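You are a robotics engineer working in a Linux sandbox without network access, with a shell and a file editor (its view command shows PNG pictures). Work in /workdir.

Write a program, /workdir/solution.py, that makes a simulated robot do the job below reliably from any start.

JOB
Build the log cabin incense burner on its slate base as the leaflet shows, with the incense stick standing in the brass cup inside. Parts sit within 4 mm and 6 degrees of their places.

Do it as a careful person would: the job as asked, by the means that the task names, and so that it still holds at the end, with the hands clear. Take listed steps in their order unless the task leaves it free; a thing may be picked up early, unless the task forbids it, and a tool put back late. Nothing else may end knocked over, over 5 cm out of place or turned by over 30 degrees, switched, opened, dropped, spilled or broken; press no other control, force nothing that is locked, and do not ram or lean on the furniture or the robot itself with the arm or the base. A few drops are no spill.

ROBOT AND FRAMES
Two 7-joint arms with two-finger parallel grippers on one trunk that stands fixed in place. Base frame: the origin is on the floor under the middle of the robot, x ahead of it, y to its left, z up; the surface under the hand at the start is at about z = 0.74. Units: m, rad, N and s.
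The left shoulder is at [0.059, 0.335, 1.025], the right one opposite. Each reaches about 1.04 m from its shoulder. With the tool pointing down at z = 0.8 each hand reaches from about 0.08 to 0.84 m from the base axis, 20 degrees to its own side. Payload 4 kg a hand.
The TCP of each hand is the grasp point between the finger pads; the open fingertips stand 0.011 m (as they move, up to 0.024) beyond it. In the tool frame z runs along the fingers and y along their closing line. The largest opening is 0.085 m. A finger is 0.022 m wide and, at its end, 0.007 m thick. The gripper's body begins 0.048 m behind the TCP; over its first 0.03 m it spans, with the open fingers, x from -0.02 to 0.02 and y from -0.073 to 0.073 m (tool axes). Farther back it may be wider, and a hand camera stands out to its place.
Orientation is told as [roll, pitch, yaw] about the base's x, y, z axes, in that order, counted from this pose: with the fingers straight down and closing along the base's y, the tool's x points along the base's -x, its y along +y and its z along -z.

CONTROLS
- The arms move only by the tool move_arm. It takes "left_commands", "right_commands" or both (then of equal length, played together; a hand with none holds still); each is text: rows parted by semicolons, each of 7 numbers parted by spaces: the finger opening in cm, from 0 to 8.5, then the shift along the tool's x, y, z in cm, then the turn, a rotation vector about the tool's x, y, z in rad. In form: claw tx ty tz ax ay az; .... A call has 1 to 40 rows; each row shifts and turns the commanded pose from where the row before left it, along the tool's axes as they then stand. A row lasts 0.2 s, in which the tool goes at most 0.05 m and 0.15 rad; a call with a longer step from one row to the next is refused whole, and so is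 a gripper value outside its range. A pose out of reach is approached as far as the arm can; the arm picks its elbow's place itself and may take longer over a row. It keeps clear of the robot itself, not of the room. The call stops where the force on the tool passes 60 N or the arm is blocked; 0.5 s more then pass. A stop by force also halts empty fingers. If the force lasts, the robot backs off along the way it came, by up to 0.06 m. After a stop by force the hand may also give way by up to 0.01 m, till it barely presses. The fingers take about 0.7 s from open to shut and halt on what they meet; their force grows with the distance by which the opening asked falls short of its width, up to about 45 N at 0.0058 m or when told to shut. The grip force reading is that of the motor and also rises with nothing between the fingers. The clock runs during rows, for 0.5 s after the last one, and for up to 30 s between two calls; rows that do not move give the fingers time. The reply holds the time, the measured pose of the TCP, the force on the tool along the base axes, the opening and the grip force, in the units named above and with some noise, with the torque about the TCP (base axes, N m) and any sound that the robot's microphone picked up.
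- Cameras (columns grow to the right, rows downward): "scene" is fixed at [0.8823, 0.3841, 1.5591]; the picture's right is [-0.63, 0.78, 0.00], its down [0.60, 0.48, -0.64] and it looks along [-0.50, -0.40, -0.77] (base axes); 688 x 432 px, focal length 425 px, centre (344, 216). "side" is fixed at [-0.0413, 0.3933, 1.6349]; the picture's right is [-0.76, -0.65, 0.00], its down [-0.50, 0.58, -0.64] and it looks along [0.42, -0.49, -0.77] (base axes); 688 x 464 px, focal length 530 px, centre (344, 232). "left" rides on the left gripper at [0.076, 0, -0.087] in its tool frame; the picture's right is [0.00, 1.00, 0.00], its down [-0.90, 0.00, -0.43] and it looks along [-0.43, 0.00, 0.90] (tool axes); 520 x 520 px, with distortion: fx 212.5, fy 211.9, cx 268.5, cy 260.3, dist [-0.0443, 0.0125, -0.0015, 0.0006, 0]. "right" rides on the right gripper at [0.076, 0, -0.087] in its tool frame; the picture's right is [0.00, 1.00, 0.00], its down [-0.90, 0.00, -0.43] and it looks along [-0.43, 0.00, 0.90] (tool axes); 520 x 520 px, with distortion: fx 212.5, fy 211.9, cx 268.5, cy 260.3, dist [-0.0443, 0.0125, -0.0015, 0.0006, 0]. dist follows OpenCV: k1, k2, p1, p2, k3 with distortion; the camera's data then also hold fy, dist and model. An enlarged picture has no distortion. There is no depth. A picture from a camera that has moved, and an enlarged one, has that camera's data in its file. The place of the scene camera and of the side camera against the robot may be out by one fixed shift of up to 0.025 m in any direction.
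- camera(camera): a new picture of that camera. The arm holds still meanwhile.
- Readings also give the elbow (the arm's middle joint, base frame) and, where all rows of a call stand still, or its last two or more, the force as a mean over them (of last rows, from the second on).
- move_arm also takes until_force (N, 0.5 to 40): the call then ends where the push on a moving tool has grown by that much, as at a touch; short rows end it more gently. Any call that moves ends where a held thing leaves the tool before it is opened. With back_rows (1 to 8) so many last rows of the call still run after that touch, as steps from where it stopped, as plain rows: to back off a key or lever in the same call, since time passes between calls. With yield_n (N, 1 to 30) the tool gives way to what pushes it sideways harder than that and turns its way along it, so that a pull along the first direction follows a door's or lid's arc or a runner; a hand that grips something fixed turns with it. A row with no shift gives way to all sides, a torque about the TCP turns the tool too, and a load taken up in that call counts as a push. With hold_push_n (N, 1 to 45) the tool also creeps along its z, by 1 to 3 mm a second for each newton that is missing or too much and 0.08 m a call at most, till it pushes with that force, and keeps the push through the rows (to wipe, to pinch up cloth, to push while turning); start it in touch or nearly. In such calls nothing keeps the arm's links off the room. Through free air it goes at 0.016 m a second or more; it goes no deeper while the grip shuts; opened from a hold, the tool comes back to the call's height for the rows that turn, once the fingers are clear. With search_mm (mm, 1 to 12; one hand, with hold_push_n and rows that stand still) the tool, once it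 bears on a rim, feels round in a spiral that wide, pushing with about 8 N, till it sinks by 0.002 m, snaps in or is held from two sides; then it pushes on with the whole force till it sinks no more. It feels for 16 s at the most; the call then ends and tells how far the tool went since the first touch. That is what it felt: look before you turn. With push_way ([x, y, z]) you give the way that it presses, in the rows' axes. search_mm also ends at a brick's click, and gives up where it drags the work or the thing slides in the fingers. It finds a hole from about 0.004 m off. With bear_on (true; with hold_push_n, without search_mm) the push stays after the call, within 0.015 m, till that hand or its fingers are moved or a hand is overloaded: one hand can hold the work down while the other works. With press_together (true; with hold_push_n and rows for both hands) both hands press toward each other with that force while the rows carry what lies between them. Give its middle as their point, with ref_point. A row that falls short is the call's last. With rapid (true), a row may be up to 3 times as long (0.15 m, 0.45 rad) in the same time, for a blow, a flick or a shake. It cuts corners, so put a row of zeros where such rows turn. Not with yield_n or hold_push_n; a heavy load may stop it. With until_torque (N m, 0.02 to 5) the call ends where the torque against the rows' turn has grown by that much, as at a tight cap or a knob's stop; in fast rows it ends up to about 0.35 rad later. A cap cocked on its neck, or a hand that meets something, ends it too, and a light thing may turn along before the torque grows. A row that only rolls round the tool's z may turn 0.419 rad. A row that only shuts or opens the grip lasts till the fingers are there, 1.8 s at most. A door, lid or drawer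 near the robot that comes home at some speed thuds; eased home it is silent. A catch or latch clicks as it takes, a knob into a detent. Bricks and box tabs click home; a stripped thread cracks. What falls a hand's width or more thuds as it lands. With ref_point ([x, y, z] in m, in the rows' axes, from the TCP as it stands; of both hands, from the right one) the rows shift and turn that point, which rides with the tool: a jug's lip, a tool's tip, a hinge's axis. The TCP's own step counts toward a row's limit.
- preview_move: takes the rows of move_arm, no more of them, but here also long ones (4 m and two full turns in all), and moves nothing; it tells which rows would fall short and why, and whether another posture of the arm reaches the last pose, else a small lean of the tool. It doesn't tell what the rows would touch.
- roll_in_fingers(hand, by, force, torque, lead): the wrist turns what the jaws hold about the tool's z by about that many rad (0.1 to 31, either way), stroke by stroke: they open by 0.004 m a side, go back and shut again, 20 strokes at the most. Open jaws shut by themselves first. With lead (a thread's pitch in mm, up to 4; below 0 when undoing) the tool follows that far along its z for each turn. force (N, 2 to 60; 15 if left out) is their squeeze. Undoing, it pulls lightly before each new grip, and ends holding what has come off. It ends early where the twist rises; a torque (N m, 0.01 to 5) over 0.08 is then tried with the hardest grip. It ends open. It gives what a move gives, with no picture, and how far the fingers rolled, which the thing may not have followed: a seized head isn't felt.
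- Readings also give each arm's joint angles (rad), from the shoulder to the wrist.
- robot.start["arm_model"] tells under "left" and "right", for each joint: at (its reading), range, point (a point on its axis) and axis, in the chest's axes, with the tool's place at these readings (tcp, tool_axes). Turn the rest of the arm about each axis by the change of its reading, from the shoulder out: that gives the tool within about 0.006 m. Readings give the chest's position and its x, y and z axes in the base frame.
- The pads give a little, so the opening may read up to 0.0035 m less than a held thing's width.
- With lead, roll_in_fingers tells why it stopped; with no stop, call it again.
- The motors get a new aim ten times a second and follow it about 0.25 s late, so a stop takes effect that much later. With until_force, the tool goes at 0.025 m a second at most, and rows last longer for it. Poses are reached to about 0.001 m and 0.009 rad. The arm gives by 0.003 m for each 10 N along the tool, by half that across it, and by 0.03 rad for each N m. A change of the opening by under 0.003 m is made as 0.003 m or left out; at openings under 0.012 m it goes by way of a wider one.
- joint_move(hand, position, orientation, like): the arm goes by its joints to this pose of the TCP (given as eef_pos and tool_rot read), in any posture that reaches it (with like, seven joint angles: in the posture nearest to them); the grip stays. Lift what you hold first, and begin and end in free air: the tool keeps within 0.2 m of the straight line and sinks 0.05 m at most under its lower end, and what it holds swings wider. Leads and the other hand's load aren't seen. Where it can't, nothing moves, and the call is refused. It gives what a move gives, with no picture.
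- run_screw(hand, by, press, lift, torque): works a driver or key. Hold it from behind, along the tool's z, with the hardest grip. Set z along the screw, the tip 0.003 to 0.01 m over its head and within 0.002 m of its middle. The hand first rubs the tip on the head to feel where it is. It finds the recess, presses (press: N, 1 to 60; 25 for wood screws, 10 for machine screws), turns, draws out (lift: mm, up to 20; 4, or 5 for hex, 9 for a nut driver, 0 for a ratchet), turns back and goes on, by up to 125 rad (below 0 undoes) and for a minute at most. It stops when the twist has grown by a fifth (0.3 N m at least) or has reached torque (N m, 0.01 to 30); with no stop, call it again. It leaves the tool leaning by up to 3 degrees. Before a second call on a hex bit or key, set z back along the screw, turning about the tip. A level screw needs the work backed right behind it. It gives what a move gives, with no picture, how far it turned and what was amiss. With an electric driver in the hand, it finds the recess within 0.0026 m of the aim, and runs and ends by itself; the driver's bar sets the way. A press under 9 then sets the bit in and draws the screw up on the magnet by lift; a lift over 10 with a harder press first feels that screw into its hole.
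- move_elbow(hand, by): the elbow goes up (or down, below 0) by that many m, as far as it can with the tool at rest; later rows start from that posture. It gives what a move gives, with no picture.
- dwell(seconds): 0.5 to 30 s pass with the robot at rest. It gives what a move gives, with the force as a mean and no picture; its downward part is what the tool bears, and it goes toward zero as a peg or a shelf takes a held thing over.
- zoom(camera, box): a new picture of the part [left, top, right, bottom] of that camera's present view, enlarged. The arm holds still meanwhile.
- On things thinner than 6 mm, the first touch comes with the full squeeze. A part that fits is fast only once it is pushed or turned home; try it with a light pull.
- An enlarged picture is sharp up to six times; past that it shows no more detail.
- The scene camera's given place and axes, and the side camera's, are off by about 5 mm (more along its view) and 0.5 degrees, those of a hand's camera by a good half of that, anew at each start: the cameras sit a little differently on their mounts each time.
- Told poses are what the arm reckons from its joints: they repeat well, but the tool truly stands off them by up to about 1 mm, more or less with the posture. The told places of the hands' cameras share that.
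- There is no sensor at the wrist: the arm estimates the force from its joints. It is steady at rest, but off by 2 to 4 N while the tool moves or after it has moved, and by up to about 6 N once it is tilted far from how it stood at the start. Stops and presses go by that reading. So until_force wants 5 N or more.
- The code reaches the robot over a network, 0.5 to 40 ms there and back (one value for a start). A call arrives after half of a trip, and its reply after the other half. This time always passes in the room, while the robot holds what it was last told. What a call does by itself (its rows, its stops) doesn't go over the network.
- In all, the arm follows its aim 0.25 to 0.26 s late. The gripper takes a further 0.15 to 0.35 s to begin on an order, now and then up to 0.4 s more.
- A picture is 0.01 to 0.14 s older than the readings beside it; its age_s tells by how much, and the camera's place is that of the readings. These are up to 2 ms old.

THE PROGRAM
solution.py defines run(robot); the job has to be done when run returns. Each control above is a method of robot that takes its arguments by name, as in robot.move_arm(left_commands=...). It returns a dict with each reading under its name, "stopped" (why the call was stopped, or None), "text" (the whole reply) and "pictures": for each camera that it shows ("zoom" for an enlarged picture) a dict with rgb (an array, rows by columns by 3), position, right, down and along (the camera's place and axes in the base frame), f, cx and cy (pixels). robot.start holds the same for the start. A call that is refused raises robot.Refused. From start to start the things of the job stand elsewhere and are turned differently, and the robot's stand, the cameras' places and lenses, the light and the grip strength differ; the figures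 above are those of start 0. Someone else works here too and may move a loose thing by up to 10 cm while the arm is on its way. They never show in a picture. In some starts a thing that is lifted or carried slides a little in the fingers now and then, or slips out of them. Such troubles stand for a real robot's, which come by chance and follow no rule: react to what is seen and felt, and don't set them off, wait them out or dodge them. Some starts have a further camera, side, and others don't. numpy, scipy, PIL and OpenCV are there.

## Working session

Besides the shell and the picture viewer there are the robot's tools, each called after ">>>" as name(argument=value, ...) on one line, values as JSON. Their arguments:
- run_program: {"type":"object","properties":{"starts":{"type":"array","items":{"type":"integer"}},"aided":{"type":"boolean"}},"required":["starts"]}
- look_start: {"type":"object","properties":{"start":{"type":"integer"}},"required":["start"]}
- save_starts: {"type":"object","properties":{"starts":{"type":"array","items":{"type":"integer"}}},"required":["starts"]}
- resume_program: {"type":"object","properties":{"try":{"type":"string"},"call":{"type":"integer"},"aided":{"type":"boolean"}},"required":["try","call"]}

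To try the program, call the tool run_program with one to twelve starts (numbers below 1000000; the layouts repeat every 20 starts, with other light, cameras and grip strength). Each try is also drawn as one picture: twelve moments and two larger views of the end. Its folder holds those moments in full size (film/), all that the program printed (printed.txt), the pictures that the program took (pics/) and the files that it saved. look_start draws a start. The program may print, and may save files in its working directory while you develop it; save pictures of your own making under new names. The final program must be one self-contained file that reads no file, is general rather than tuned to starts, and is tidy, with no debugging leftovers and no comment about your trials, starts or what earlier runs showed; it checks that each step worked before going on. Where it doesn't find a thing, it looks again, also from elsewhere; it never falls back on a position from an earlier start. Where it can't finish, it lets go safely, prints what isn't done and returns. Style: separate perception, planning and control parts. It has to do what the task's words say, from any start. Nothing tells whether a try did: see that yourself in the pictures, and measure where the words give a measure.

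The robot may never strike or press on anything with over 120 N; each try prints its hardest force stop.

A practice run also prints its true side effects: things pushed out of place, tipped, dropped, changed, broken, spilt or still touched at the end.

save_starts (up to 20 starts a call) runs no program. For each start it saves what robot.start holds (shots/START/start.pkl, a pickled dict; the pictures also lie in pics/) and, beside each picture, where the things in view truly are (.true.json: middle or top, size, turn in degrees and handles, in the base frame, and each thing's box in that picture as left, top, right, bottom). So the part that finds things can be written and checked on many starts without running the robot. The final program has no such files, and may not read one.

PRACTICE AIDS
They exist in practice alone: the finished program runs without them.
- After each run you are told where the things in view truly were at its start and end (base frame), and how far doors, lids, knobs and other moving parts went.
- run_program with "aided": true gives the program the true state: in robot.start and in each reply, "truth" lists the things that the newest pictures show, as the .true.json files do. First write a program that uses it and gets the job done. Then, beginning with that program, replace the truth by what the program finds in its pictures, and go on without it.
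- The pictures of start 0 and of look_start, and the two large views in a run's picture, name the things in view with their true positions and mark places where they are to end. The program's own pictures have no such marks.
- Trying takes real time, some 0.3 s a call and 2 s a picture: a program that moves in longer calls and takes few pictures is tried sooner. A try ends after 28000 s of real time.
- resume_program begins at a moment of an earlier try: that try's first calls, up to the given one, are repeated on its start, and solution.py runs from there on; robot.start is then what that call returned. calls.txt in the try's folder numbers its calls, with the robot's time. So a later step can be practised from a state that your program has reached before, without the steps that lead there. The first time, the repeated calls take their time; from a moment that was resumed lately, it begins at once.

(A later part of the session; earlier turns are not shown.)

```bash
cd /workdir && sed -n 1936,2186p solution.py
```

```text
# ---------------------------------------------------------------------------
# The job
# ---------------------------------------------------------------------------

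TOUCH = 8.0
MOST_SETBACKS, MOST_DEAD_ENDS = 22, 2


class Builder:
    """Builds the cabin part by part, in the leaflet's order, and mends what goes wrong on the way."""

    def __init__(self, robot):
        self.scene = Scene()
        self.crew = Crew(robot, self.scene)
        self.lookout = Lookout(self.crew, self.scene)
        self.dead_ends = 0

    def pick(self, plan):
        """Takes a part, looking at it twice on the way down; gives the arm."""
        scene, arm, part, grip = self.scene, self.crew.use(plan.arm), plan.part, plan.grip
        arm.opening = plan.opening
        self.crew.travel(arm, backed(part.pose @ grip.take, 0.06))
        others = scene.finds([part]) + self.crew.other(arm).finds()[:1]

        def sight(believed):
            seen = self.lookout.sight(arm, believed, others)
            if seen is None:
                scene.remove(plan.part)
                arm.setbacks.append(believed.pose @ grip.take)
                raise Trouble(f"the {believed.kind.name} is not where it was", believed.pose[:3, 3])
            return seen

        part = sight(part)
        top = apply(part.pose, part.kind.hull.points)[:, 2].max() - TABLE_TOP
        rise = top + 0.008 - lowest(hand_solid(round(plan.opening / MM)), part.pose @ grip.take)
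        arm.go([backed(part.pose @ grip.take, rise)], settle=2)
        take = sight(part).pose @ grip.take
        scene.remove(plan.part)
        arm.go([backed(take, rise - 0.004), take], until_force=TOUCH)
        arm.grasp(grip.load)
        if not self.lookout.sight_load(arm):
            arm.release()
            arm.setbacks.append(take)
            raise Trouble(f"the {part.kind.name} does not sit in the fingers as it should", take[:3, 3])
        return arm

    def aim(self, arm, seat):
        """Looks at the load and the cabin, and makes sure that they can still be brought together."""
        scene, kind = self.scene, arm.load.kind
        if not self.lookout.sight_load(arm):
            arm.send([np.zeros(6)])
            raise Trouble(f"the {kind.name} has shifted in the fingers", arm.tool[:3, 3])
        self.lookout.sight_cabin(arm)
        home = scene.base @ seat.place @ inverse(arm.load.held)
        if np.isinf(pose_costs(arm, home[None], STEEP_LIMIT)[0]
                    + crowding(home, arm.load.width + RELEASE_ROOM, scene.cloud(), GRAZING)):
            raise Trouble(f"the {kind.name} has turned too far in the fingers", arm.tool[:3, 3])

    def put_in(self, arm, slots):
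        """Brings the load to one of the slots, lets it down and checks that it sits."""
        scene, kind = self.scene, arm.load.kind
        seat = plan_seat(scene, arm, arm.load, slots, scene.cloud(), GRAZING)
        if np.isinf(seat.cost):
            raise Trouble(f"the {kind.name} cannot be put in as it is held", arm.tool[:3, 3])
        slot = seat.slot

        def tool_at(offset):
            return scene.base @ shifted(seat.place, offset) @ inverse(arm.load.held)

        self.crew.travel(arm, tool_at(slot.entry + 0.02 * UP))
        self.aim(arm, seat)
        arm.go([tool_at(slot.entry + 0.01 * UP), tool_at(slot.entry)], settle=2)
        for push in (TOUCH, TOUCH, 1.6 * TOUCH):
            self.aim(arm, seat)
            home = tool_at(-0.0005 * UP)
            arm.move([tool_at((slot.entry[2] - 0.003) * UP), home], until_force=push, settle=1)
            if distance(arm.tool, home) < 0.0035:
                break
            arm.go([backed(arm.tool, 0.004), tool_at(slot.entry)], settle=2)
        else:
            arm.setbacks.append(home)
            raise Trouble(f"the {kind.name} does not go into its place", home[:3, 3])
        arm.release()
        arm.back_off(settle=2)
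        sits = self.lookout.sits(arm, slot)
        scene.built.append(slot)
        if not sits:
            raise Trouble(f"the {kind.name} may not sit right", home[:3, 3])

    def put_down(self, arm):
        """Sets the load down on a free place of the table; gives how it should lie there."""
        kind = self.crew.use(arm).load.kind
        landing = plan_landing(self.scene, arm, arm.load)
        if landing is None:
            raise Stuck(f"there is no place to put the {kind.name} down")
        self.crew.travel(arm, landing.pose @ inverse(arm.load.held))
        sure = self.lookout.sight_load(arm)
        down = landing.pose @ inverse(arm.load.held)
        arm.go([shifted(down, (0.012 if sure else 0.04) * UP)])
        arm.move([shifted(down, -0.002 * UP)], until_force=6.0)
        arm.release()
        arm.back_off()
        return landing

    def hand_over(self, giver):
        """Lets the other hand take the load from its top; gives the arm that holds it then."""
        taker, kind = self.crew.other(giver), giver.load.kind
        plan = plan_handover(giver, taker, giver.load, self.scene.cloud())
        if np.isinf(plan.cost):
            return giver
        self.crew.travel(giver, plan.pose @ inverse(giver.load.held), settle=0)
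        giver.go([plan.pose @ inverse(giver.load.held)], settle=2)
        if not self.lookout.sight_load(giver):
            return giver
        part = Find(kind, giver.tool @ giver.load.held, rest=None)
        self.pick(Pick(taker, part, plan.grip, plan.grip.load.width + GRASP_ROOM, plan.cost))
        giver.release()
        giver.back_off()
        return taker

    def push(self, plan):
        """Pushes a part along the table; gives how it should lie then."""
        arm = self.crew.use(plan.arm)
        arm.opening = 0.0
        self.crew.travel(arm, plan.start, settle=0)
        arm.go([shifted(plan.start, 0.04 * UP)], settle=2)
        self.scene.remove(plan.part)
        arm.go([plan.start], until_force=TOUCH)
        arm.move([shifted(plan.start, plan.shift)], until_force=1.5 * TOUCH)
        arm.move([shifted(arm.tool, -0.006 * unit(plan.shift))])
        arm.back_off()
        return plan.part._replace(pose=shifted(plan.part.pose, plan.shift))

    def fetch(self, parts, slots):
        """Moves one of the parts straight into one of the slots; tells whether there was a way."""
        scene, cloud = self.scene, self.scene.cloud(parts)
        plan = plan_pick(scene, self.crew.arms, parts, upright_grips(slots[0].kind),
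                         lambda arm, load: plan_seat(scene, arm, load, slots, cloud).cost)
        if plan is None:
            return False
        if plan.part.kind is ROOF:
            self.look_before_roofing(plan, slots[0])
        self.put_in(self.pick(plan), slots)
        return True

    def look_before_roofing(self, plan, slot):
        """The roof will hide the cabin, so that is measured beforehand, from the same pose."""
        scene, arm = self.scene, self.crew.use(plan.arm)
        seat = plan_seat(scene, arm, plan.grip.load, [slot], scene.cloud([plan.part]))
        arm.opening = WIDE_OPEN
        self.crew.travel(arm, scene.base @ shifted(seat.place, 0.03 * UP) @ inverse(plan.grip.load.held))
        self.lookout.sight_cabin(arm)

    def rearrange(self, parts):
        """Sets one of the parts upright on a free place. Failing that, it is laid down in another way or,
        if the fingers have no room to take it, pushed clear. Gives how it should lie then."""
        scene, arms = self.scene, self.crew.arms
        kind, cloud = parts[0].kind, scene.cloud(parts)

        def in_one_go(arm, load):
            return lie_cost(load, [0])

        def by_both_hands(arm, load):
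            return plan_handover(arm, self.crew.other(arm), load, cloud).cost

        def anyhow(arm, load):
            return lie_cost(load, range(1, len(kind.rests)))

        plan = (plan_pick(scene, arms, parts, any_grips(kind), in_one_go)
                or plan_pick(scene, arms, parts, giving_grips(kind), by_both_hands, tolerance=2.5)
                or plan_pick(scene, arms, parts, any_grips(kind), anyhow))
        if plan is None:
            push = plan_push(scene, arms, parts)
            if push:
                return self.push(push)
            plan = plan_pick(scene, arms, parts, any_grips(kind), anyhow, least=GRAZING)
        if plan is None:
            self.dead_ends += 1
            if self.dead_ends > MOST_DEAD_ENDS:
                raise Stuck(f"there is no way to take the {kind.name}")
            scene.remove(parts[0])
            raise Trouble(f"the {kind.name} cannot be taken as it seems to lie", parts[0].pose[:3, 3])
        arm = self.pick(plan)
        return self.put_down(arm if upright_lies(arm.load) else self.hand_over(arm))

    def advance(self, slots):
        """Takes the next step towards filling the slots; gives a spot that needs a new look, if any."""
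        scene, kind = self.scene, slots[0].kind
        if not scene.loose_of(kind):
            self.lookout.look_over(least=POSSIBLE)
        parts = scene.in_the_way()[:1] or scene.loose_of(kind)
        if not parts:
            raise Stuck(f"the {kind.name} was not found")
        if parts[0].kind is kind and self.fetch(parts, slots):
            last_chance = all(slot.kind is ROOF for slot in scene.open_slots())
            return scene.base[:2, 3] if last_chance else None
        moved = self.rearrange(parts)
        return None if self.lookout.inspect(moved, LIKELY) else moved.pose[:2, 3]

    def take_stock(self, spot):
        """Frees the hands and looks at what may have changed round a spot."""
        for arm in sorted(self.crew.arms, key=lambda arm: arm.load is not None):
            if arm.load:
                self.lookout.inspect(self.put_down(arm), LIKELY)
            elif not arm.parked:
                arm.back_off()
        self.lookout.look_over(spot)

    def build(self):
        """Surveys the table and goes on step by step till every slot is filled."""
        self.lookout.survey()
        self.lookout.look_over()
        spot = None
        for _ in range(len(SLOTS) + MOST_SETBACKS):
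            try:
                if spot is not None:
                    self.take_stock(spot)
                slots = self.scene.open_slots()
                if not slots:
                    return
                spot = self.advance(slots)
            except Trouble as trouble:
                print(f"{trouble}; looking again")
                spot = trouble.spot
        raise Stuck("too much has gone wrong")

    def finish(self):
        """Sets down what is still held, and takes the hands clear."""
        for arm in self.crew.arms:
            with contextlib.suppress(Trouble, Stuck):
                if arm.load:
                    self.put_down(arm)
            with contextlib.suppress(Trouble):
                if arm.load:
                    arm.move([shifted(arm.tool, (TABLE_TOP - arm.tool[2, 3]) * UP)], until_force=6.0)
                    arm.release()
                    arm.back_off()
            with contextlib.suppress(Trouble):
                if not arm.parked:
                    self.crew.park(arm)


def run(robot):
    builder = Builder(robot)
    try:
        builder.build()
    except (Stuck, Trouble) as reason:
        print(f"stopped: {reason}")
    builder.finish()
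    left = [slot.kind.name for slot in SLOTS if slot not in builder.scene.built]
    print(f"not done: {', '.join(left)}" if left else "the cabin is built")
```

>>> run_program(starts=[158,159,160,161,162,163,164,165,166,167,168,169])

```text
start 158: the program ran to its end; ended at 443 s after 301 calls; force stops 0; side effects: none; picture: runs/033_start158/film.png
truly, at the start (base frame, m): slate base middle [0.471, 0.0, 0.754], turned -90.0 degrees; incense stick middle [0.602, -0.133, 0.755], turned 133.0 degrees; short notched log middle [0.264, -0.133, 0.753], turned 79.0 degrees; long notched log middle [0.282, 0.286, 0.753], turned 95.0 degrees; short notched log middle [0.346, -0.253, 0.753], turned 178.0 degrees; long notched log middle [0.342, 0.3, 0.753], turned -83.0 degrees; short notched log middle [0.467, -0.189, 0.753], turned 14.0 degrees; long notched log middle [0.404, 0.228, 0.753], turned -93.0 degrees; short notched log middle [0.358, -0.415, 0.753], turned -133.0 degrees; long notched log middle [0.498, 0.232, 0.753], turned -76.0 degrees; cabin gable middle [0.596, 0.209, 0.772], turned 106.0 degrees; cabin gable middle [0.718, 0.243, 0.772], turned 62.0 degrees; cabin doorway middle [0.284, 0.056, 0.768], turned -40.0 degrees; cabin roof middle [0.553, -0.428, 0.786], turned 99.0 degrees; stone chimney middle [0.271, -0.019, 0.757], turned -11.0 degrees; log cabin leaflet middle [0.782, -0.077, 0.873], turned -85.0 degrees
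truly, at the end (base frame, m): slate base middle [0.472, 0.0, 0.754], turned -90.0 degrees; incense stick middle [0.485, 0.0, 0.774], turned 148.0 degrees; short notched log middle [0.485, 0.07, 0.769], turned 180.0 degrees; long notched log middle [0.435, 0.0, 0.808], turned 90.0 degrees; short notched log middle [0.485, -0.07, 0.795], turned -180.0 degrees; long notched log middle [0.535, 0.001, 0.808], turned -90.0 degrees; short notched log middle [0.485, -0.07, 0.769], turned 0.0 degrees; long notched log middle [0.435, 0.0, 0.782], turned -90.0 degrees; short notched log middle [0.485, 0.07, 0.795], turned 0.0 degrees; long notched log middle [0.535, 0.0, 0.782], turned -90.0 degrees; cabin gable middle [0.485, 0.071, 0.84], turned 0.0 degrees; cabin gable middle [0.485, -0.07, 0.84], turned 0.0 degrees; cabin doorway middle [0.405, 0.001, 0.784], turned -90.0 degrees; cabin roof middle [0.485, 0.0, 0.861], turned 90.0 degrees; stone chimney middle [0.486, -0.001, 0.91], turned 0.0 degrees
the cabin is built

start 159: the program ran to its end; ended at 588 s after 351 calls; force stops 0; side effects: none; picture: runs/033_start159/film.png
truly, at the start (base frame, m): slate base middle [0.605, -0.035, 0.754], turned -92.0 degrees; incense stick middle [0.447, -0.074, 0.755], turned 63.0 degrees; short notched log middle [0.417, -0.194, 0.753], turned -1.0 degrees; long notched log middle [0.372, 0.297, 0.753], turned -94.0 degrees; short notched log middle [0.435, -0.26, 0.753], turned -9.0 degrees; long notched log middle [0.444, 0.334, 0.753], turned -100.0 degrees; short notched log middle [0.479, -0.336, 0.753], turned 16.0 degrees; long notched log middle [0.523, 0.281, 0.753], turned -91.0 degrees; short notched log middle [0.543, -0.504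, 0.753], turned -142.0 degrees; long notched log middle [0.566, 0.28, 0.753], turned -90.0 degrees; cabin gable middle [0.744, 0.184, 0.772], turned 66.0 degrees; cabin gable middle [0.683, 0.336, 0.772], turned 4.0 degrees; cabin doorway middle [0.428, 0.136, 0.768], turned -33.0 degrees; cabin roof middle [0.692, -0.288, 0.786], turned -89.0 degrees; stone chimney middle [0.447, 0.068, 0.757], turned 31.0 degrees; log cabin leaflet middle [0.904, -0.024, 0.873], turned -92.0 degrees
truly, at the end (base frame, m): slate base middle [0.605, -0.035, 0.754], turned -92.0 degrees; incense stick middle [0.62, -0.035, 0.774], turned 89.0 degrees; short notched log middle [0.622, 0.035, 0.769], turned -2.0 degrees; long notched log middle [0.669, -0.037, 0.782], turned 88.0 degrees; short notched log middle [0.622, 0.034, 0.795], turned -3.0 degrees; long notched log middle [0.569, -0.033, 0.782], turned -92.0 degrees; short notched log middle [0.617, -0.105, 0.769], turned -3.0 degrees; long notched log middle [0.569, -0.033, 0.808], turned -92.0 degrees; short notched log middle [0.617, -0.105, 0.795], turned 177.0 degrees; long notched log middle [0.67, -0.038, 0.808], turned -92.0 degrees; cabin gable middle [0.617, -0.106, 0.84], turned -3.0 degrees; cabin gable middle [0.622, 0.034, 0.84], turned -2.0 degrees; cabin doorway middle [0.539, -0.032, 0.784], turned -93.0 degrees; cabin roof middle [0.62, -0.036, 0.861], turned -92.0 degrees; stone chimney middle [0.62, -0.035, 0.91], turned -2.0 degrees
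the long log is not where it was; looking again
the cabin is built

start 160: the program ran to its end; ended at 528 s after 326 calls; force stops 0; side effects: none; picture: runs/033_start160/film.png
truly, at the start (base frame, m): slate base middle [0.531, -0.054, 0.754], turned -95.0 degrees; incense stick middle [0.321, -0.001, 0.755], turned 43.0 degrees; short notched log middle [0.254, -0.284, 0.753], turned -74.0 degrees; long notched log middle [0.272, 0.312, 0.753], turned -79.0 degrees; short notched log middle [0.376, -0.32, 0.753], turned 35.0 degrees; long notched log middle [0.35, 0.298, 0.753], turned -84.0 degrees; short notched log middle [0.468, -0.514, 0.753], turned 17.0 degrees; long notched log middle [0.414, 0.238, 0.753], turned -91.0 degrees; short notched log middle [0.319, -0.121, 0.753], turned -2.0 degrees; long notched log middle [0.463, 0.228, 0.753], turned -93.0 degrees; cabin gable middle [0.535, 0.234, 0.772], turned -85.0 degrees; cabin gable middle [0.614, 0.242, 0.772], turned -103.0 degrees; cabin doorway middle [0.359, 0.109, 0.768], turned 119.0 degrees; cabin roof middle [0.572, -0.286, 0.786], turned -178.0 degrees; stone chimney middle [0.249, 0.051, 0.757], turned 133.0 degrees
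truly, at the end (base frame, m): slate base middle [0.531, -0.054, 0.754], turned -95.0 degrees; incense stick middle [0.544, -0.056, 0.774], turned 69.0 degrees; short notched log middle [0.55, 0.014, 0.795], turned -4.0 degrees; long notched log middle [0.494, -0.051, 0.808], turned -94.0 degrees; short notched log middle [0.539, -0.125, 0.795], turned -4.0 degrees; long notched log middle [0.594, -0.059, 0.808], turned -95.0 degrees; short notched log middle [0.55, 0.015, 0.769], turned -5.0 degrees; long notched log middle [0.495, -0.052, 0.782], turned -94.0 degrees; short notched log middle [0.539, -0.125, 0.769], turned -4.0 degrees; long notched log middle [0.594, -0.059, 0.782], turned -94.0 degrees; cabin gable middle [0.55, 0.015, 0.84], turned 175.0 degrees; cabin gable middle [0.538, -0.125, 0.84], turned 176.0 degrees; cabin doorway middle [0.466, -0.05, 0.784], turned -94.0 degrees; cabin roof middle [0.544, -0.055, 0.861], turned -95.0 degrees; stone chimney middle [0.544, -0.054, 0.91], turned 85.0 degrees
the short log is not where it was; looking again
the cabin is built

start 161: the program ran to its end; ended at 428 s after 298 calls; force stops 0; side effects: none; picture: runs/033_start161/film.png
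truly, at the start (base frame, m): slate base middle [0.594, 0.006, 0.754], turned -170.0 degrees; incense stick middle [0.675, -0.228, 0.755], turned -107.0 degrees; short notched log middle [0.511, -0.191, 0.753], turned -5.0 degrees; long notched log middle [0.426, 0.318, 0.753], turned -101.0 degrees; short notched log middle [0.39, -0.229, 0.753], turned 94.0 degrees; long notched log middle [0.492, 0.28, 0.753], turned -90.0 degrees; short notched log middle [0.53, -0.297, 0.753], turned 44.0 degrees; long notched log middle [0.55, 0.388, 0.753], turned -82.0 degrees; short notched log middle [0.497, -0.505, 0.753], turned 170.0 degrees; long notched log middle [0.63, 0.272, 0.753], turned -91.0 degrees; cabin gable middle [0.698, 0.235, 0.772], turned -97.0 degrees; cabin gable middle [0.82, 0.309, 0.772], turned -35.0 degrees; cabin doorway middle [0.56, 0.173, 0.768], turned -67.0 degrees; cabin roof middle [0.732, -0.38, 0.786], turned -107.0 degrees; stone chimney middle [0.418, -0.013, 0.757], turned -110.0 degrees
truly, at the end (base frame, m): slate base middle [0.594, 0.006, 0.754], turned -170.0 degrees; incense stick middle [0.597, -0.007, 0.774], turned -89.0 degrees; short notched log middle [0.528, -0.019, 0.795], turned -80.0 degrees; long notched log middle [0.605, -0.056, 0.808], turned -170.0 degrees; short notched log middle [0.666, 0.005, 0.795], turned 100.0 degrees; long notched log middle [0.588, 0.042, 0.782], turned -170.0 degrees; short notched log middle [0.665, 0.005, 0.769], turned 99.0 degrees; long notched log middle [0.605, -0.056, 0.782], turned -170.0 degrees; short notched log middle [0.527, -0.019, 0.769], turned -80.0 degrees; long notched log middle [0.588, 0.042, 0.808], turned 10.0 degrees; cabin gable middle [0.528, -0.019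, 0.84], turned -80.0 degrees; cabin gable middle [0.666, 0.005, 0.84], turned -80.0 degrees; cabin doorway middle [0.583, 0.072, 0.784], turned -170.0 degrees; cabin roof middle [0.597, -0.007, 0.861], turned -170.0 degrees; stone chimney middle [0.597, -0.006, 0.91], turned -170.0 degrees
the cabin is built

start 162: the program ran to its end; ended at 590 s after 354 calls; force stops 0; side effects: none; picture: runs/033_start162/film.png
truly, at the start (base frame, m): slate base middle [0.502, 0.068, 0.754], turned 114.0 degrees; incense stick middle [0.566, -0.104, 0.755], turned 27.0 degrees; short notched log middle [0.35, -0.152, 0.753], turned 9.0 degrees; long notched log middle [0.275, 0.296, 0.753], turned -100.0 degrees; short notched log middle [0.313, -0.227, 0.753], turned -1.0 degrees; long notched log middle [0.338, 0.351, 0.753], turned -94.0 degrees; short notched log middle [0.34, -0.27, 0.753], turned 0.0 degrees; long notched log middle [0.399, 0.356, 0.753], turned -93.0 degrees; short notched log middle [0.303, -0.438, 0.753], turned 78.0 degrees; long notched log middle [0.46, 0.357, 0.753], turned -84.0 degrees; cabin gable middle [0.521, 0.347, 0.772], turned -89.0 degrees; cabin gable middle [0.581, 0.431, 0.772], turned -93.0 degrees; cabin doorway middle [0.271, 0.116, 0.768], turned -101.0 degrees; cabin roof middle [0.556, -0.284, 0.786], turned -103.0 degrees; stone chimney middle [0.315, -0.046, 0.757], turned -165.0 degrees
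truly, at the end (base frame, m): slate base middle [0.502, 0.068, 0.754], turned 114.0 degrees; incense stick middle [0.49, 0.062, 0.774], turned 50.0 degrees; short notched log middle [0.519, -0.001, 0.769], turned 24.0 degrees; long notched log middle [0.445, 0.041, 0.808], turned 114.0 degrees; short notched log middle [0.519, -0.002, 0.795], turned 24.0 degrees; long notched log middle [0.536, 0.083, 0.782], turned -66.0 degrees; short notched log middle [0.462, 0.126, 0.795], turned 24.0 degrees; long notched log middle [0.444, 0.042, 0.782], turned 114.0 degrees; short notched log middle [0.462, 0.127, 0.769], turned 25.0 degrees; long notched log middle [0.536, 0.082, 0.808], turned -66.0 degrees; cabin gable middle [0.52, -0.001, 0.84], turned -156.0 degrees; cabin gable middle [0.462, 0.125, 0.84], turned -156.0 degrees; cabin doorway middle [0.564, 0.095, 0.784], turned 115.0 degrees; cabin roof middle [0.49, 0.062, 0.861], turned -66.0 degrees; stone chimney middle [0.491, 0.062, 0.91], turned -156.0 degrees
the long log is not where it was; looking again
the long log slipped out of the fingers; looking again
the cabin is built

start 163: the program ran to its end; ended at 439 s after 298 calls; force stops 0; side effects: none; picture: runs/033_start163/film.png
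truly, at the start (base frame, m): slate base middle [0.549, -0.085, 0.754], turned -98.0 degrees; incense stick middle [0.361, -0.149, 0.755], turned -35.0 degrees; short notched log middle [0.407, -0.507, 0.753], turned 99.0 degrees; long notched log middle [0.354, 0.155, 0.753], turned -87.0 degrees; short notched log middle [0.418, -0.286, 0.753], turned -7.0 degrees; long notched log middle [0.428, 0.172, 0.753], turned -92.0 degrees; short notched log middle [0.436, -0.37, 0.753], turned -11.0 degrees; long notched log middle [0.52, 0.227, 0.753], turned -88.0 degrees; short notched log middle [0.528, -0.541, 0.753], turned 150.0 degrees; long notched log middle [0.566, 0.23, 0.753], turned -90.0 degrees; cabin gable middle [0.806, 0.252, 0.772], turned 93.0 degrees; cabin gable middle [0.678, 0.229, 0.772], turned 160.0 degrees; cabin doorway middle [0.709, 0.054, 0.768], turned -54.0 degrees; cabin roof middle [0.64, -0.34, 0.786], turned -90.0 degrees; stone chimney middle [0.481, 0.079, 0.757], turned 170.0 degrees
truly, at the end (base frame, m): slate base middle [0.549, -0.085, 0.754], turned -98.0 degrees; incense stick middle [0.562, -0.087, 0.774], turned -1.0 degrees; short notched log middle [0.572, -0.017, 0.769], turned 172.0 degrees; long notched log middle [0.513, -0.079, 0.782], turned -98.0 degrees; short notched log middle [0.572, -0.017, 0.795], turned -8.0 degrees; long notched log middle [0.612, -0.093, 0.782], turned -98.0 degrees; short notched log middle [0.553, -0.156, 0.795], turned -8.0 degrees; long notched log middle [0.513, -0.079, 0.808], turned -98.0 degrees; short notched log middle [0.553, -0.156, 0.769], turned 172.0 degrees; long notched log middle [0.612, -0.094, 0.808], turned -98.0 degrees; cabin gable middle [0.552, -0.156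, 0.84], turned 172.0 degrees; cabin gable middle [0.572, -0.017, 0.84], turned 172.0 degrees; cabin doorway middle [0.483, -0.075, 0.784], turned -98.0 degrees; cabin roof middle [0.562, -0.087, 0.861], turned -98.0 degrees; stone chimney middle [0.562, -0.087, 0.91], turned 172.0 degrees
the cabin is built

start 164: the program ran to its end; ended at 452 s after 302 calls; force stops 0; side effects: none; picture: runs/033_start164/film.png
truly, at the start (base frame, m): slate base middle [0.538, 0.041, 0.754], turned -76.0 degrees; incense stick middle [0.305, -0.09, 0.755], turned -21.0 degrees; short notched log middle [0.415, -0.154, 0.753], turned 0.0 degrees; long notched log middle [0.289, 0.355, 0.753], turned -87.0 degrees; short notched log middle [0.387, -0.222, 0.753], turned -6.0 degrees; long notched log middle [0.429, 0.341, 0.753], turned -80.0 degrees; short notched log middle [0.403, -0.307, 0.753], turned -170.0 degrees; long notched log middle [0.353, 0.383, 0.753], turned 87.0 degrees; short notched log middle [0.452, -0.433, 0.753], turned -91.0 degrees; long notched log middle [0.714, 0.2, 0.753], turned 89.0 degrees; cabin gable middle [0.598, 0.268, 0.772], turned 79.0 degrees; cabin gable middle [0.605, 0.471, 0.772], turned -152.0 degrees; cabin doorway middle [0.375, -0.084, 0.768], turned 139.0 degrees; cabin roof middle [0.599, -0.264, 0.786], turned -90.0 degrees; stone chimney middle [0.361, -0.018, 0.757], turned 99.0 degrees
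truly, at the end (base frame, m): slate base middle [0.538, 0.041, 0.754], turned -76.0 degrees; incense stick middle [0.552, 0.044, 0.774], turned 17.0 degrees; short notched log middle [0.568, -0.024, 0.769], turned 13.0 degrees; long notched log middle [0.503, 0.032, 0.808], turned -76.0 degrees; short notched log middle [0.535, 0.112, 0.769], turned 13.0 degrees; long notched log middle [0.503, 0.032, 0.782], turned 103.0 degrees; short notched log middle [0.535, 0.111, 0.795], turned -167.0 degrees; long notched log middle [0.6, 0.055, 0.808], turned 104.0 degrees; short notched log middle [0.568, -0.024, 0.795], turned -167.0 degrees; long notched log middle [0.6, 0.055, 0.782], turned 103.0 degrees; cabin gable middle [0.568, -0.025, 0.84], turned 14.0 degrees; cabin gable middle [0.535, 0.111, 0.84], turned -166.0 degrees; cabin doorway middle [0.473, 0.024, 0.784], turned -76.0 degrees; cabin roof middle [0.551, 0.044, 0.861], turned -76.0 degrees; stone chimney middle [0.551, 0.044, 0.91], turned 103.0 degrees
the cabin is built

start 165: the program ran to its end; ended at 794 s after 484 calls; force stops 0; side effects: burner door on the floor; picture: runs/033_start165/film.png
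truly, at the start (base frame, m): slate base middle [0.538, -0.089, 0.754], turned -92.0 degrees; incense stick middle [0.299, 0.088, 0.755], turned 25.0 degrees; short notched log middle [0.334, -0.138, 0.753], turned 165.0 degrees; long notched log middle [0.291, 0.252, 0.753], turned -84.0 degrees; short notched log middle [0.329, -0.248, 0.753], turned -11.0 degrees; long notched log middle [0.342, 0.23, 0.753], turned -90.0 degrees; short notched log middle [0.272, -0.461, 0.753], turned -100.0 degrees; long notched log middle [0.41, 0.232, 0.753], turned -89.0 degrees; short notched log middle [0.38, -0.452, 0.753], turned 89.0 degrees; long notched log middle [0.462, 0.219, 0.753], turned -90.0 degrees; cabin gable middle [0.533, 0.267, 0.772], turned -93.0 degrees; cabin gable middle [0.604, 0.181, 0.772], turned 111.0 degrees; cabin doorway middle [0.235, 0.255, 0.768], turned 92.0 degrees; cabin roof middle [0.544, -0.361, 0.786], turned -100.0 degrees; stone chimney middle [0.382, -0.055, 0.757], turned -67.0 degrees; log cabin leaflet middle [0.787, 0.063, 0.873], turned -84.0 degrees
truly, at the end (base frame, m): slate base middle [0.538, -0.089, 0.754], turned -92.0 degrees; incense stick middle [0.552, -0.09, 0.774], turned 56.0 degrees; short notched log middle [0.555, -0.02, 0.769], turned 178.0 degrees; long notched log middle [0.502, -0.088, 0.808], turned -92.0 degrees; short notched log middle [0.55, -0.16, 0.769], turned -2.0 degrees; long notched log middle [0.602, -0.09, 0.808], turned -92.0 degrees; short notched log middle [0.555, -0.019, 0.795], turned 179.0 degrees; long notched log middle [0.602, -0.091, 0.782], turned -92.0 degrees; short notched log middle [0.55, -0.16, 0.795], turned -2.0 degrees; long notched log middle [0.502, -0.088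, 0.782], turned -92.0 degrees; cabin gable middle [0.533, 0.267, 0.772], turned -93.0 degrees; cabin gable middle [0.604, 0.181, 0.772], turned 111.0 degrees; cabin doorway middle [0.47, 0.477, 0.015], turned 93.0 degrees; cabin roof middle [0.544, -0.361, 0.786], turned -100.0 degrees; stone chimney middle [0.382, -0.055, 0.757], turned -67.0 degrees
the short log slipped out of the fingers; looking again
the doorway slipped out of the fingers; looking again
stopped: the doorway was not found
not done: doorway, gable, gable, roof, chimney

start 166: the program ran to its end; ended at 601 s after 281 calls; force stops 0; side effects: none; picture: runs/033_start166/film.png
truly, at the start (base frame, m): slate base middle [0.506, 0.064, 0.754], turned 13.0 degrees; incense stick middle [0.519, -0.117, 0.755], turned -152.0 degrees; short notched log middle [0.357, -0.426, 0.753], turned -153.0 degrees; long notched log middle [0.293, 0.383, 0.753], turned -91.0 degrees; short notched log middle [0.312, -0.158, 0.753], turned 3.0 degrees; long notched log middle [0.343, 0.348, 0.753], turned -88.0 degrees; short notched log middle [0.332, -0.25, 0.753], turned 2.0 degrees; long notched log middle [0.409, 0.382, 0.753], turned -86.0 degrees; short notched log middle [0.296, -0.322, 0.753], turned 2.0 degrees; long notched log middle [0.476, 0.344, 0.753], turned -97.0 degrees; cabin gable middle [0.572, 0.309, 0.772], turned 96.0 degrees; cabin gable middle [0.717, 0.306, 0.772], turned 94.0 degrees; cabin doorway middle [0.267, -0.009, 0.768], turned 173.0 degrees; cabin roof middle [0.545, -0.252, 0.786], turned -87.0 degrees; stone chimney middle [0.306, 0.055, 0.757], turned -135.0 degrees; log cabin leaflet middle [0.791, -0.039, 0.873], turned -89.0 degrees
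truly, at the end (base frame, m): slate base middle [0.506, 0.064, 0.754], turned 13.0 degrees; incense stick middle [0.519, -0.117, 0.755], turned -152.0 degrees; short notched log middle [0.357, -0.426, 0.753], turned -153.0 degrees; long notched log middle [0.293, 0.383, 0.753], turned -91.0 degrees; short notched log middle [0.312, -0.158, 0.753], turned 3.0 degrees; long notched log middle [0.343, 0.348, 0.753], turned -88.0 degrees; short notched log middle [0.332, -0.25, 0.753], turned 2.0 degrees; long notched log middle [0.409, 0.382, 0.753], turned -86.0 degrees; short notched log middle [0.296, -0.322, 0.753], turned 2.0 degrees; long notched log middle [0.476, 0.344, 0.753], turned -97.0 degrees; cabin gable middle [0.572, 0.309, 0.772], turned 96.0 degrees; cabin gable middle [0.717, 0.306, 0.772], turned 94.0 degrees; cabin doorway middle [0.267, -0.009, 0.768], turned 173.0 degrees; cabin roof middle [0.547, -0.196, 0.786], turned -87.0 degrees; stone chimney middle [0.306, 0.055, 0.757], turned -135.0 degrees
the incense stick is not where it was; looking again
stopped: the incense stick was not found
not done: incense stick, short log, short log, long log, long log, short log, short log, long log, long log, doorway, gable, gable, roof, chimney

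start 167: the program ran to its end; ended at 467 s after 304 calls; force stops 0; side effects: none; picture: runs/033_start167/film.png
truly, at the start (base frame, m): slate base middle [0.557, -0.069, 0.754], turned 5.0 degrees; incense stick middle [0.313, 0.061, 0.755], turned -114.0 degrees; short notched log middle [0.362, -0.216, 0.753], turned -178.0 degrees; long notched log middle [0.322, 0.205, 0.753], turned -100.0 degrees; short notched log middle [0.432, -0.313, 0.753], turned 9.0 degrees; long notched log middle [0.389, 0.219, 0.753], turned -93.0 degrees; short notched log middle [0.44, -0.399, 0.753], turned 159.0 degrees; long notched log middle [0.458, 0.251, 0.753], turned -93.0 degrees; short notched log middle [0.399, -0.525, 0.753], turned -125.0 degrees; long notched log middle [0.513, 0.226, 0.753], turned -91.0 degrees; cabin gable middle [0.656, 0.353, 0.772], turned 15.0 degrees; cabin gable middle [0.613, 0.221, 0.772], turned -125.0 degrees; cabin doorway middle [0.377, 0.022, 0.768], turned 70.0 degrees; cabin roof middle [0.649, -0.329, 0.786], turned -81.0 degrees; stone chimney middle [0.363, -0.14, 0.757], turned -147.0 degrees; log cabin leaflet middle [0.84, 0.024, 0.873], turned -94.0 degrees
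truly, at the end (base frame, m): slate base middle [0.557, -0.069, 0.754], turned 5.0 degrees; incense stick middle [0.556, -0.056, 0.774], turned -97.0 degrees; short notched log middle [0.487, -0.061, 0.769], turned 95.0 degrees; long notched log middle [0.561, -0.105, 0.782], turned -175.0 degrees; short notched log middle [0.487, -0.061, 0.795], turned 95.0 degrees; long notched log middle [0.552, -0.006, 0.782], turned -175.0 degrees; short notched log middle [0.626, -0.049, 0.769], turned -85.0 degrees; long notched log middle [0.561, -0.106, 0.808], turned -175.0 degrees; short notched log middle [0.626, -0.049, 0.795], turned -85.0 degrees; long notched log middle [0.552, -0.006, 0.808], turned 5.0 degrees; cabin gable middle [0.487, -0.062, 0.84], turned -85.0 degrees; cabin gable middle [0.627, -0.049, 0.84], turned -85.0 degrees; cabin doorway middle [0.564, -0.135, 0.784], turned 5.0 degrees; cabin roof middle [0.557, -0.055, 0.861], turned 5.0 degrees; stone chimney middle [0.558, -0.056, 0.91], turned -175.0 degrees
the cabin is built

start 168: the program ran to its end; ended at 456 s after 298 calls; force stops 0; side effects: none; picture: runs/033_start168/film.png
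truly, at the start (base frame, m): slate base middle [0.664, -0.098, 0.754], turned -89.0 degrees; incense stick middle [0.369, 0.088, 0.755], turned -26.0 degrees; short notched log middle [0.44, -0.24, 0.753], turned 0.0 degrees; long notched log middle [0.359, 0.292, 0.753], turned -94.0 degrees; short notched log middle [0.384, -0.468, 0.753], turned -105.0 degrees; long notched log middle [0.427, 0.212, 0.753], turned -94.0 degrees; short notched log middle [0.462, -0.338, 0.753], turned -162.0 degrees; long notched log middle [0.421, -0.072, 0.753], turned -157.0 degrees; short notched log middle [0.522, -0.484, 0.753], turned 115.0 degrees; long notched log middle [0.584, 0.114, 0.753], turned 170.0 degrees; cabin gable middle [0.677, 0.264, 0.772], turned 23.0 degrees; cabin gable middle [0.737, 0.128, 0.772], turned -99.0 degrees; cabin doorway middle [0.433, 0.078, 0.768], turned -162.0 degrees; cabin roof middle [0.673, -0.361, 0.786], turned -87.0 degrees; stone chimney middle [0.436, -0.182, 0.757], turned -74.0 degrees
truly, at the end (base frame, m): slate base middle [0.664, -0.098, 0.754], turned -89.0 degrees; incense stick middle [0.677, -0.098, 0.774], turned -87.0 degrees; short notched log middle [0.679, -0.167, 0.795], turned 1.0 degrees; long notched log middle [0.728, -0.096, 0.808], turned -89.0 degrees; short notched log middle [0.677, -0.027, 0.795], turned -179.0 degrees; long notched log middle [0.628, -0.098, 0.808], turned -89.0 degrees; short notched log middle [0.677, -0.027, 0.769], turned -179.0 degrees; long notched log middle [0.628, -0.098, 0.782], turned 91.0 degrees; short notched log middle [0.678, -0.167, 0.769], turned -179.0 degrees; long notched log middle [0.728, -0.097, 0.782], turned -89.0 degrees; cabin gable middle [0.677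, -0.027, 0.84], turned 1.0 degrees; cabin gable middle [0.679, -0.167, 0.84], turned 1.0 degrees; cabin doorway middle [0.597, -0.099, 0.784], turned -88.0 degrees; cabin roof middle [0.678, -0.097, 0.861], turned -89.0 degrees; stone chimney middle [0.678, -0.096, 0.91], turned -89.0 degrees
the cabin is built

start 169: the program ran to its end; ended at 459 s after 310 calls; force stops 0; side effects: none; picture: runs/033_start169/film.png
truly, at the start (base frame, m): slate base middle [0.519, -0.059, 0.754], turned 84.0 degrees; incense stick middle [0.381, -0.243, 0.755], turned 70.0 degrees; short notched log middle [0.494, -0.226, 0.753], turned -11.0 degrees; long notched log middle [0.334, 0.229, 0.753], turned -86.0 degrees; short notched log middle [0.398, -0.295, 0.753], turned 1.0 degrees; long notched log middle [0.39, 0.26, 0.753], turned -90.0 degrees; short notched log middle [0.436, -0.371, 0.753], turned -178.0 degrees; long notched log middle [0.693, 0.016, 0.753], turned 100.0 degrees; short notched log middle [0.455, -0.552, 0.753], turned 130.0 degrees; long notched log middle [0.494, 0.258, 0.753], turned -129.0 degrees; cabin gable middle [0.608, 0.156, 0.772], turned 90.0 degrees; cabin gable middle [0.704, 0.292, 0.772], turned -142.0 degrees; cabin doorway middle [0.308, 0.088, 0.768], turned 90.0 degrees; cabin roof middle [0.724, -0.401, 0.786], turned 21.0 degrees; stone chimney middle [0.318, -0.083, 0.757], turned 167.0 degrees
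truly, at the end (base frame, m): slate base middle [0.519, -0.059, 0.754], turned 84.0 degrees; incense stick middle [0.506, -0.058, 0.774], turned 97.0 degrees; short notched log middle [0.513, 0.012, 0.769], turned -5.0 degrees; long notched log middle [0.456, -0.053, 0.782], turned -96.0 degrees; short notched log middle [0.513, 0.013, 0.795], turned -6.0 degrees; long notched log middle [0.556, -0.063, 0.782], turned -96.0 degrees; short notched log middle [0.499, -0.127, 0.795], turned 174.0 degrees; long notched log middle [0.457, -0.052, 0.808], turned 84.0 degrees; short notched log middle [0.499, -0.127, 0.769], turned 174.0 degrees; long notched log middle [0.556, -0.063, 0.808], turned -96.0 degrees; cabin gable middle [0.513, 0.012, 0.84], turned -6.0 degrees; cabin gable middle [0.5, -0.128, 0.84], turned 174.0 degrees; cabin doorway middle [0.586, -0.065, 0.784], turned 84.0 degrees; cabin roof middle [0.506, -0.058, 0.861], turned 85.0 degrees; stone chimney middle [0.507, -0.057, 0.91], turned 175.0 degrees
the cabin is built
```

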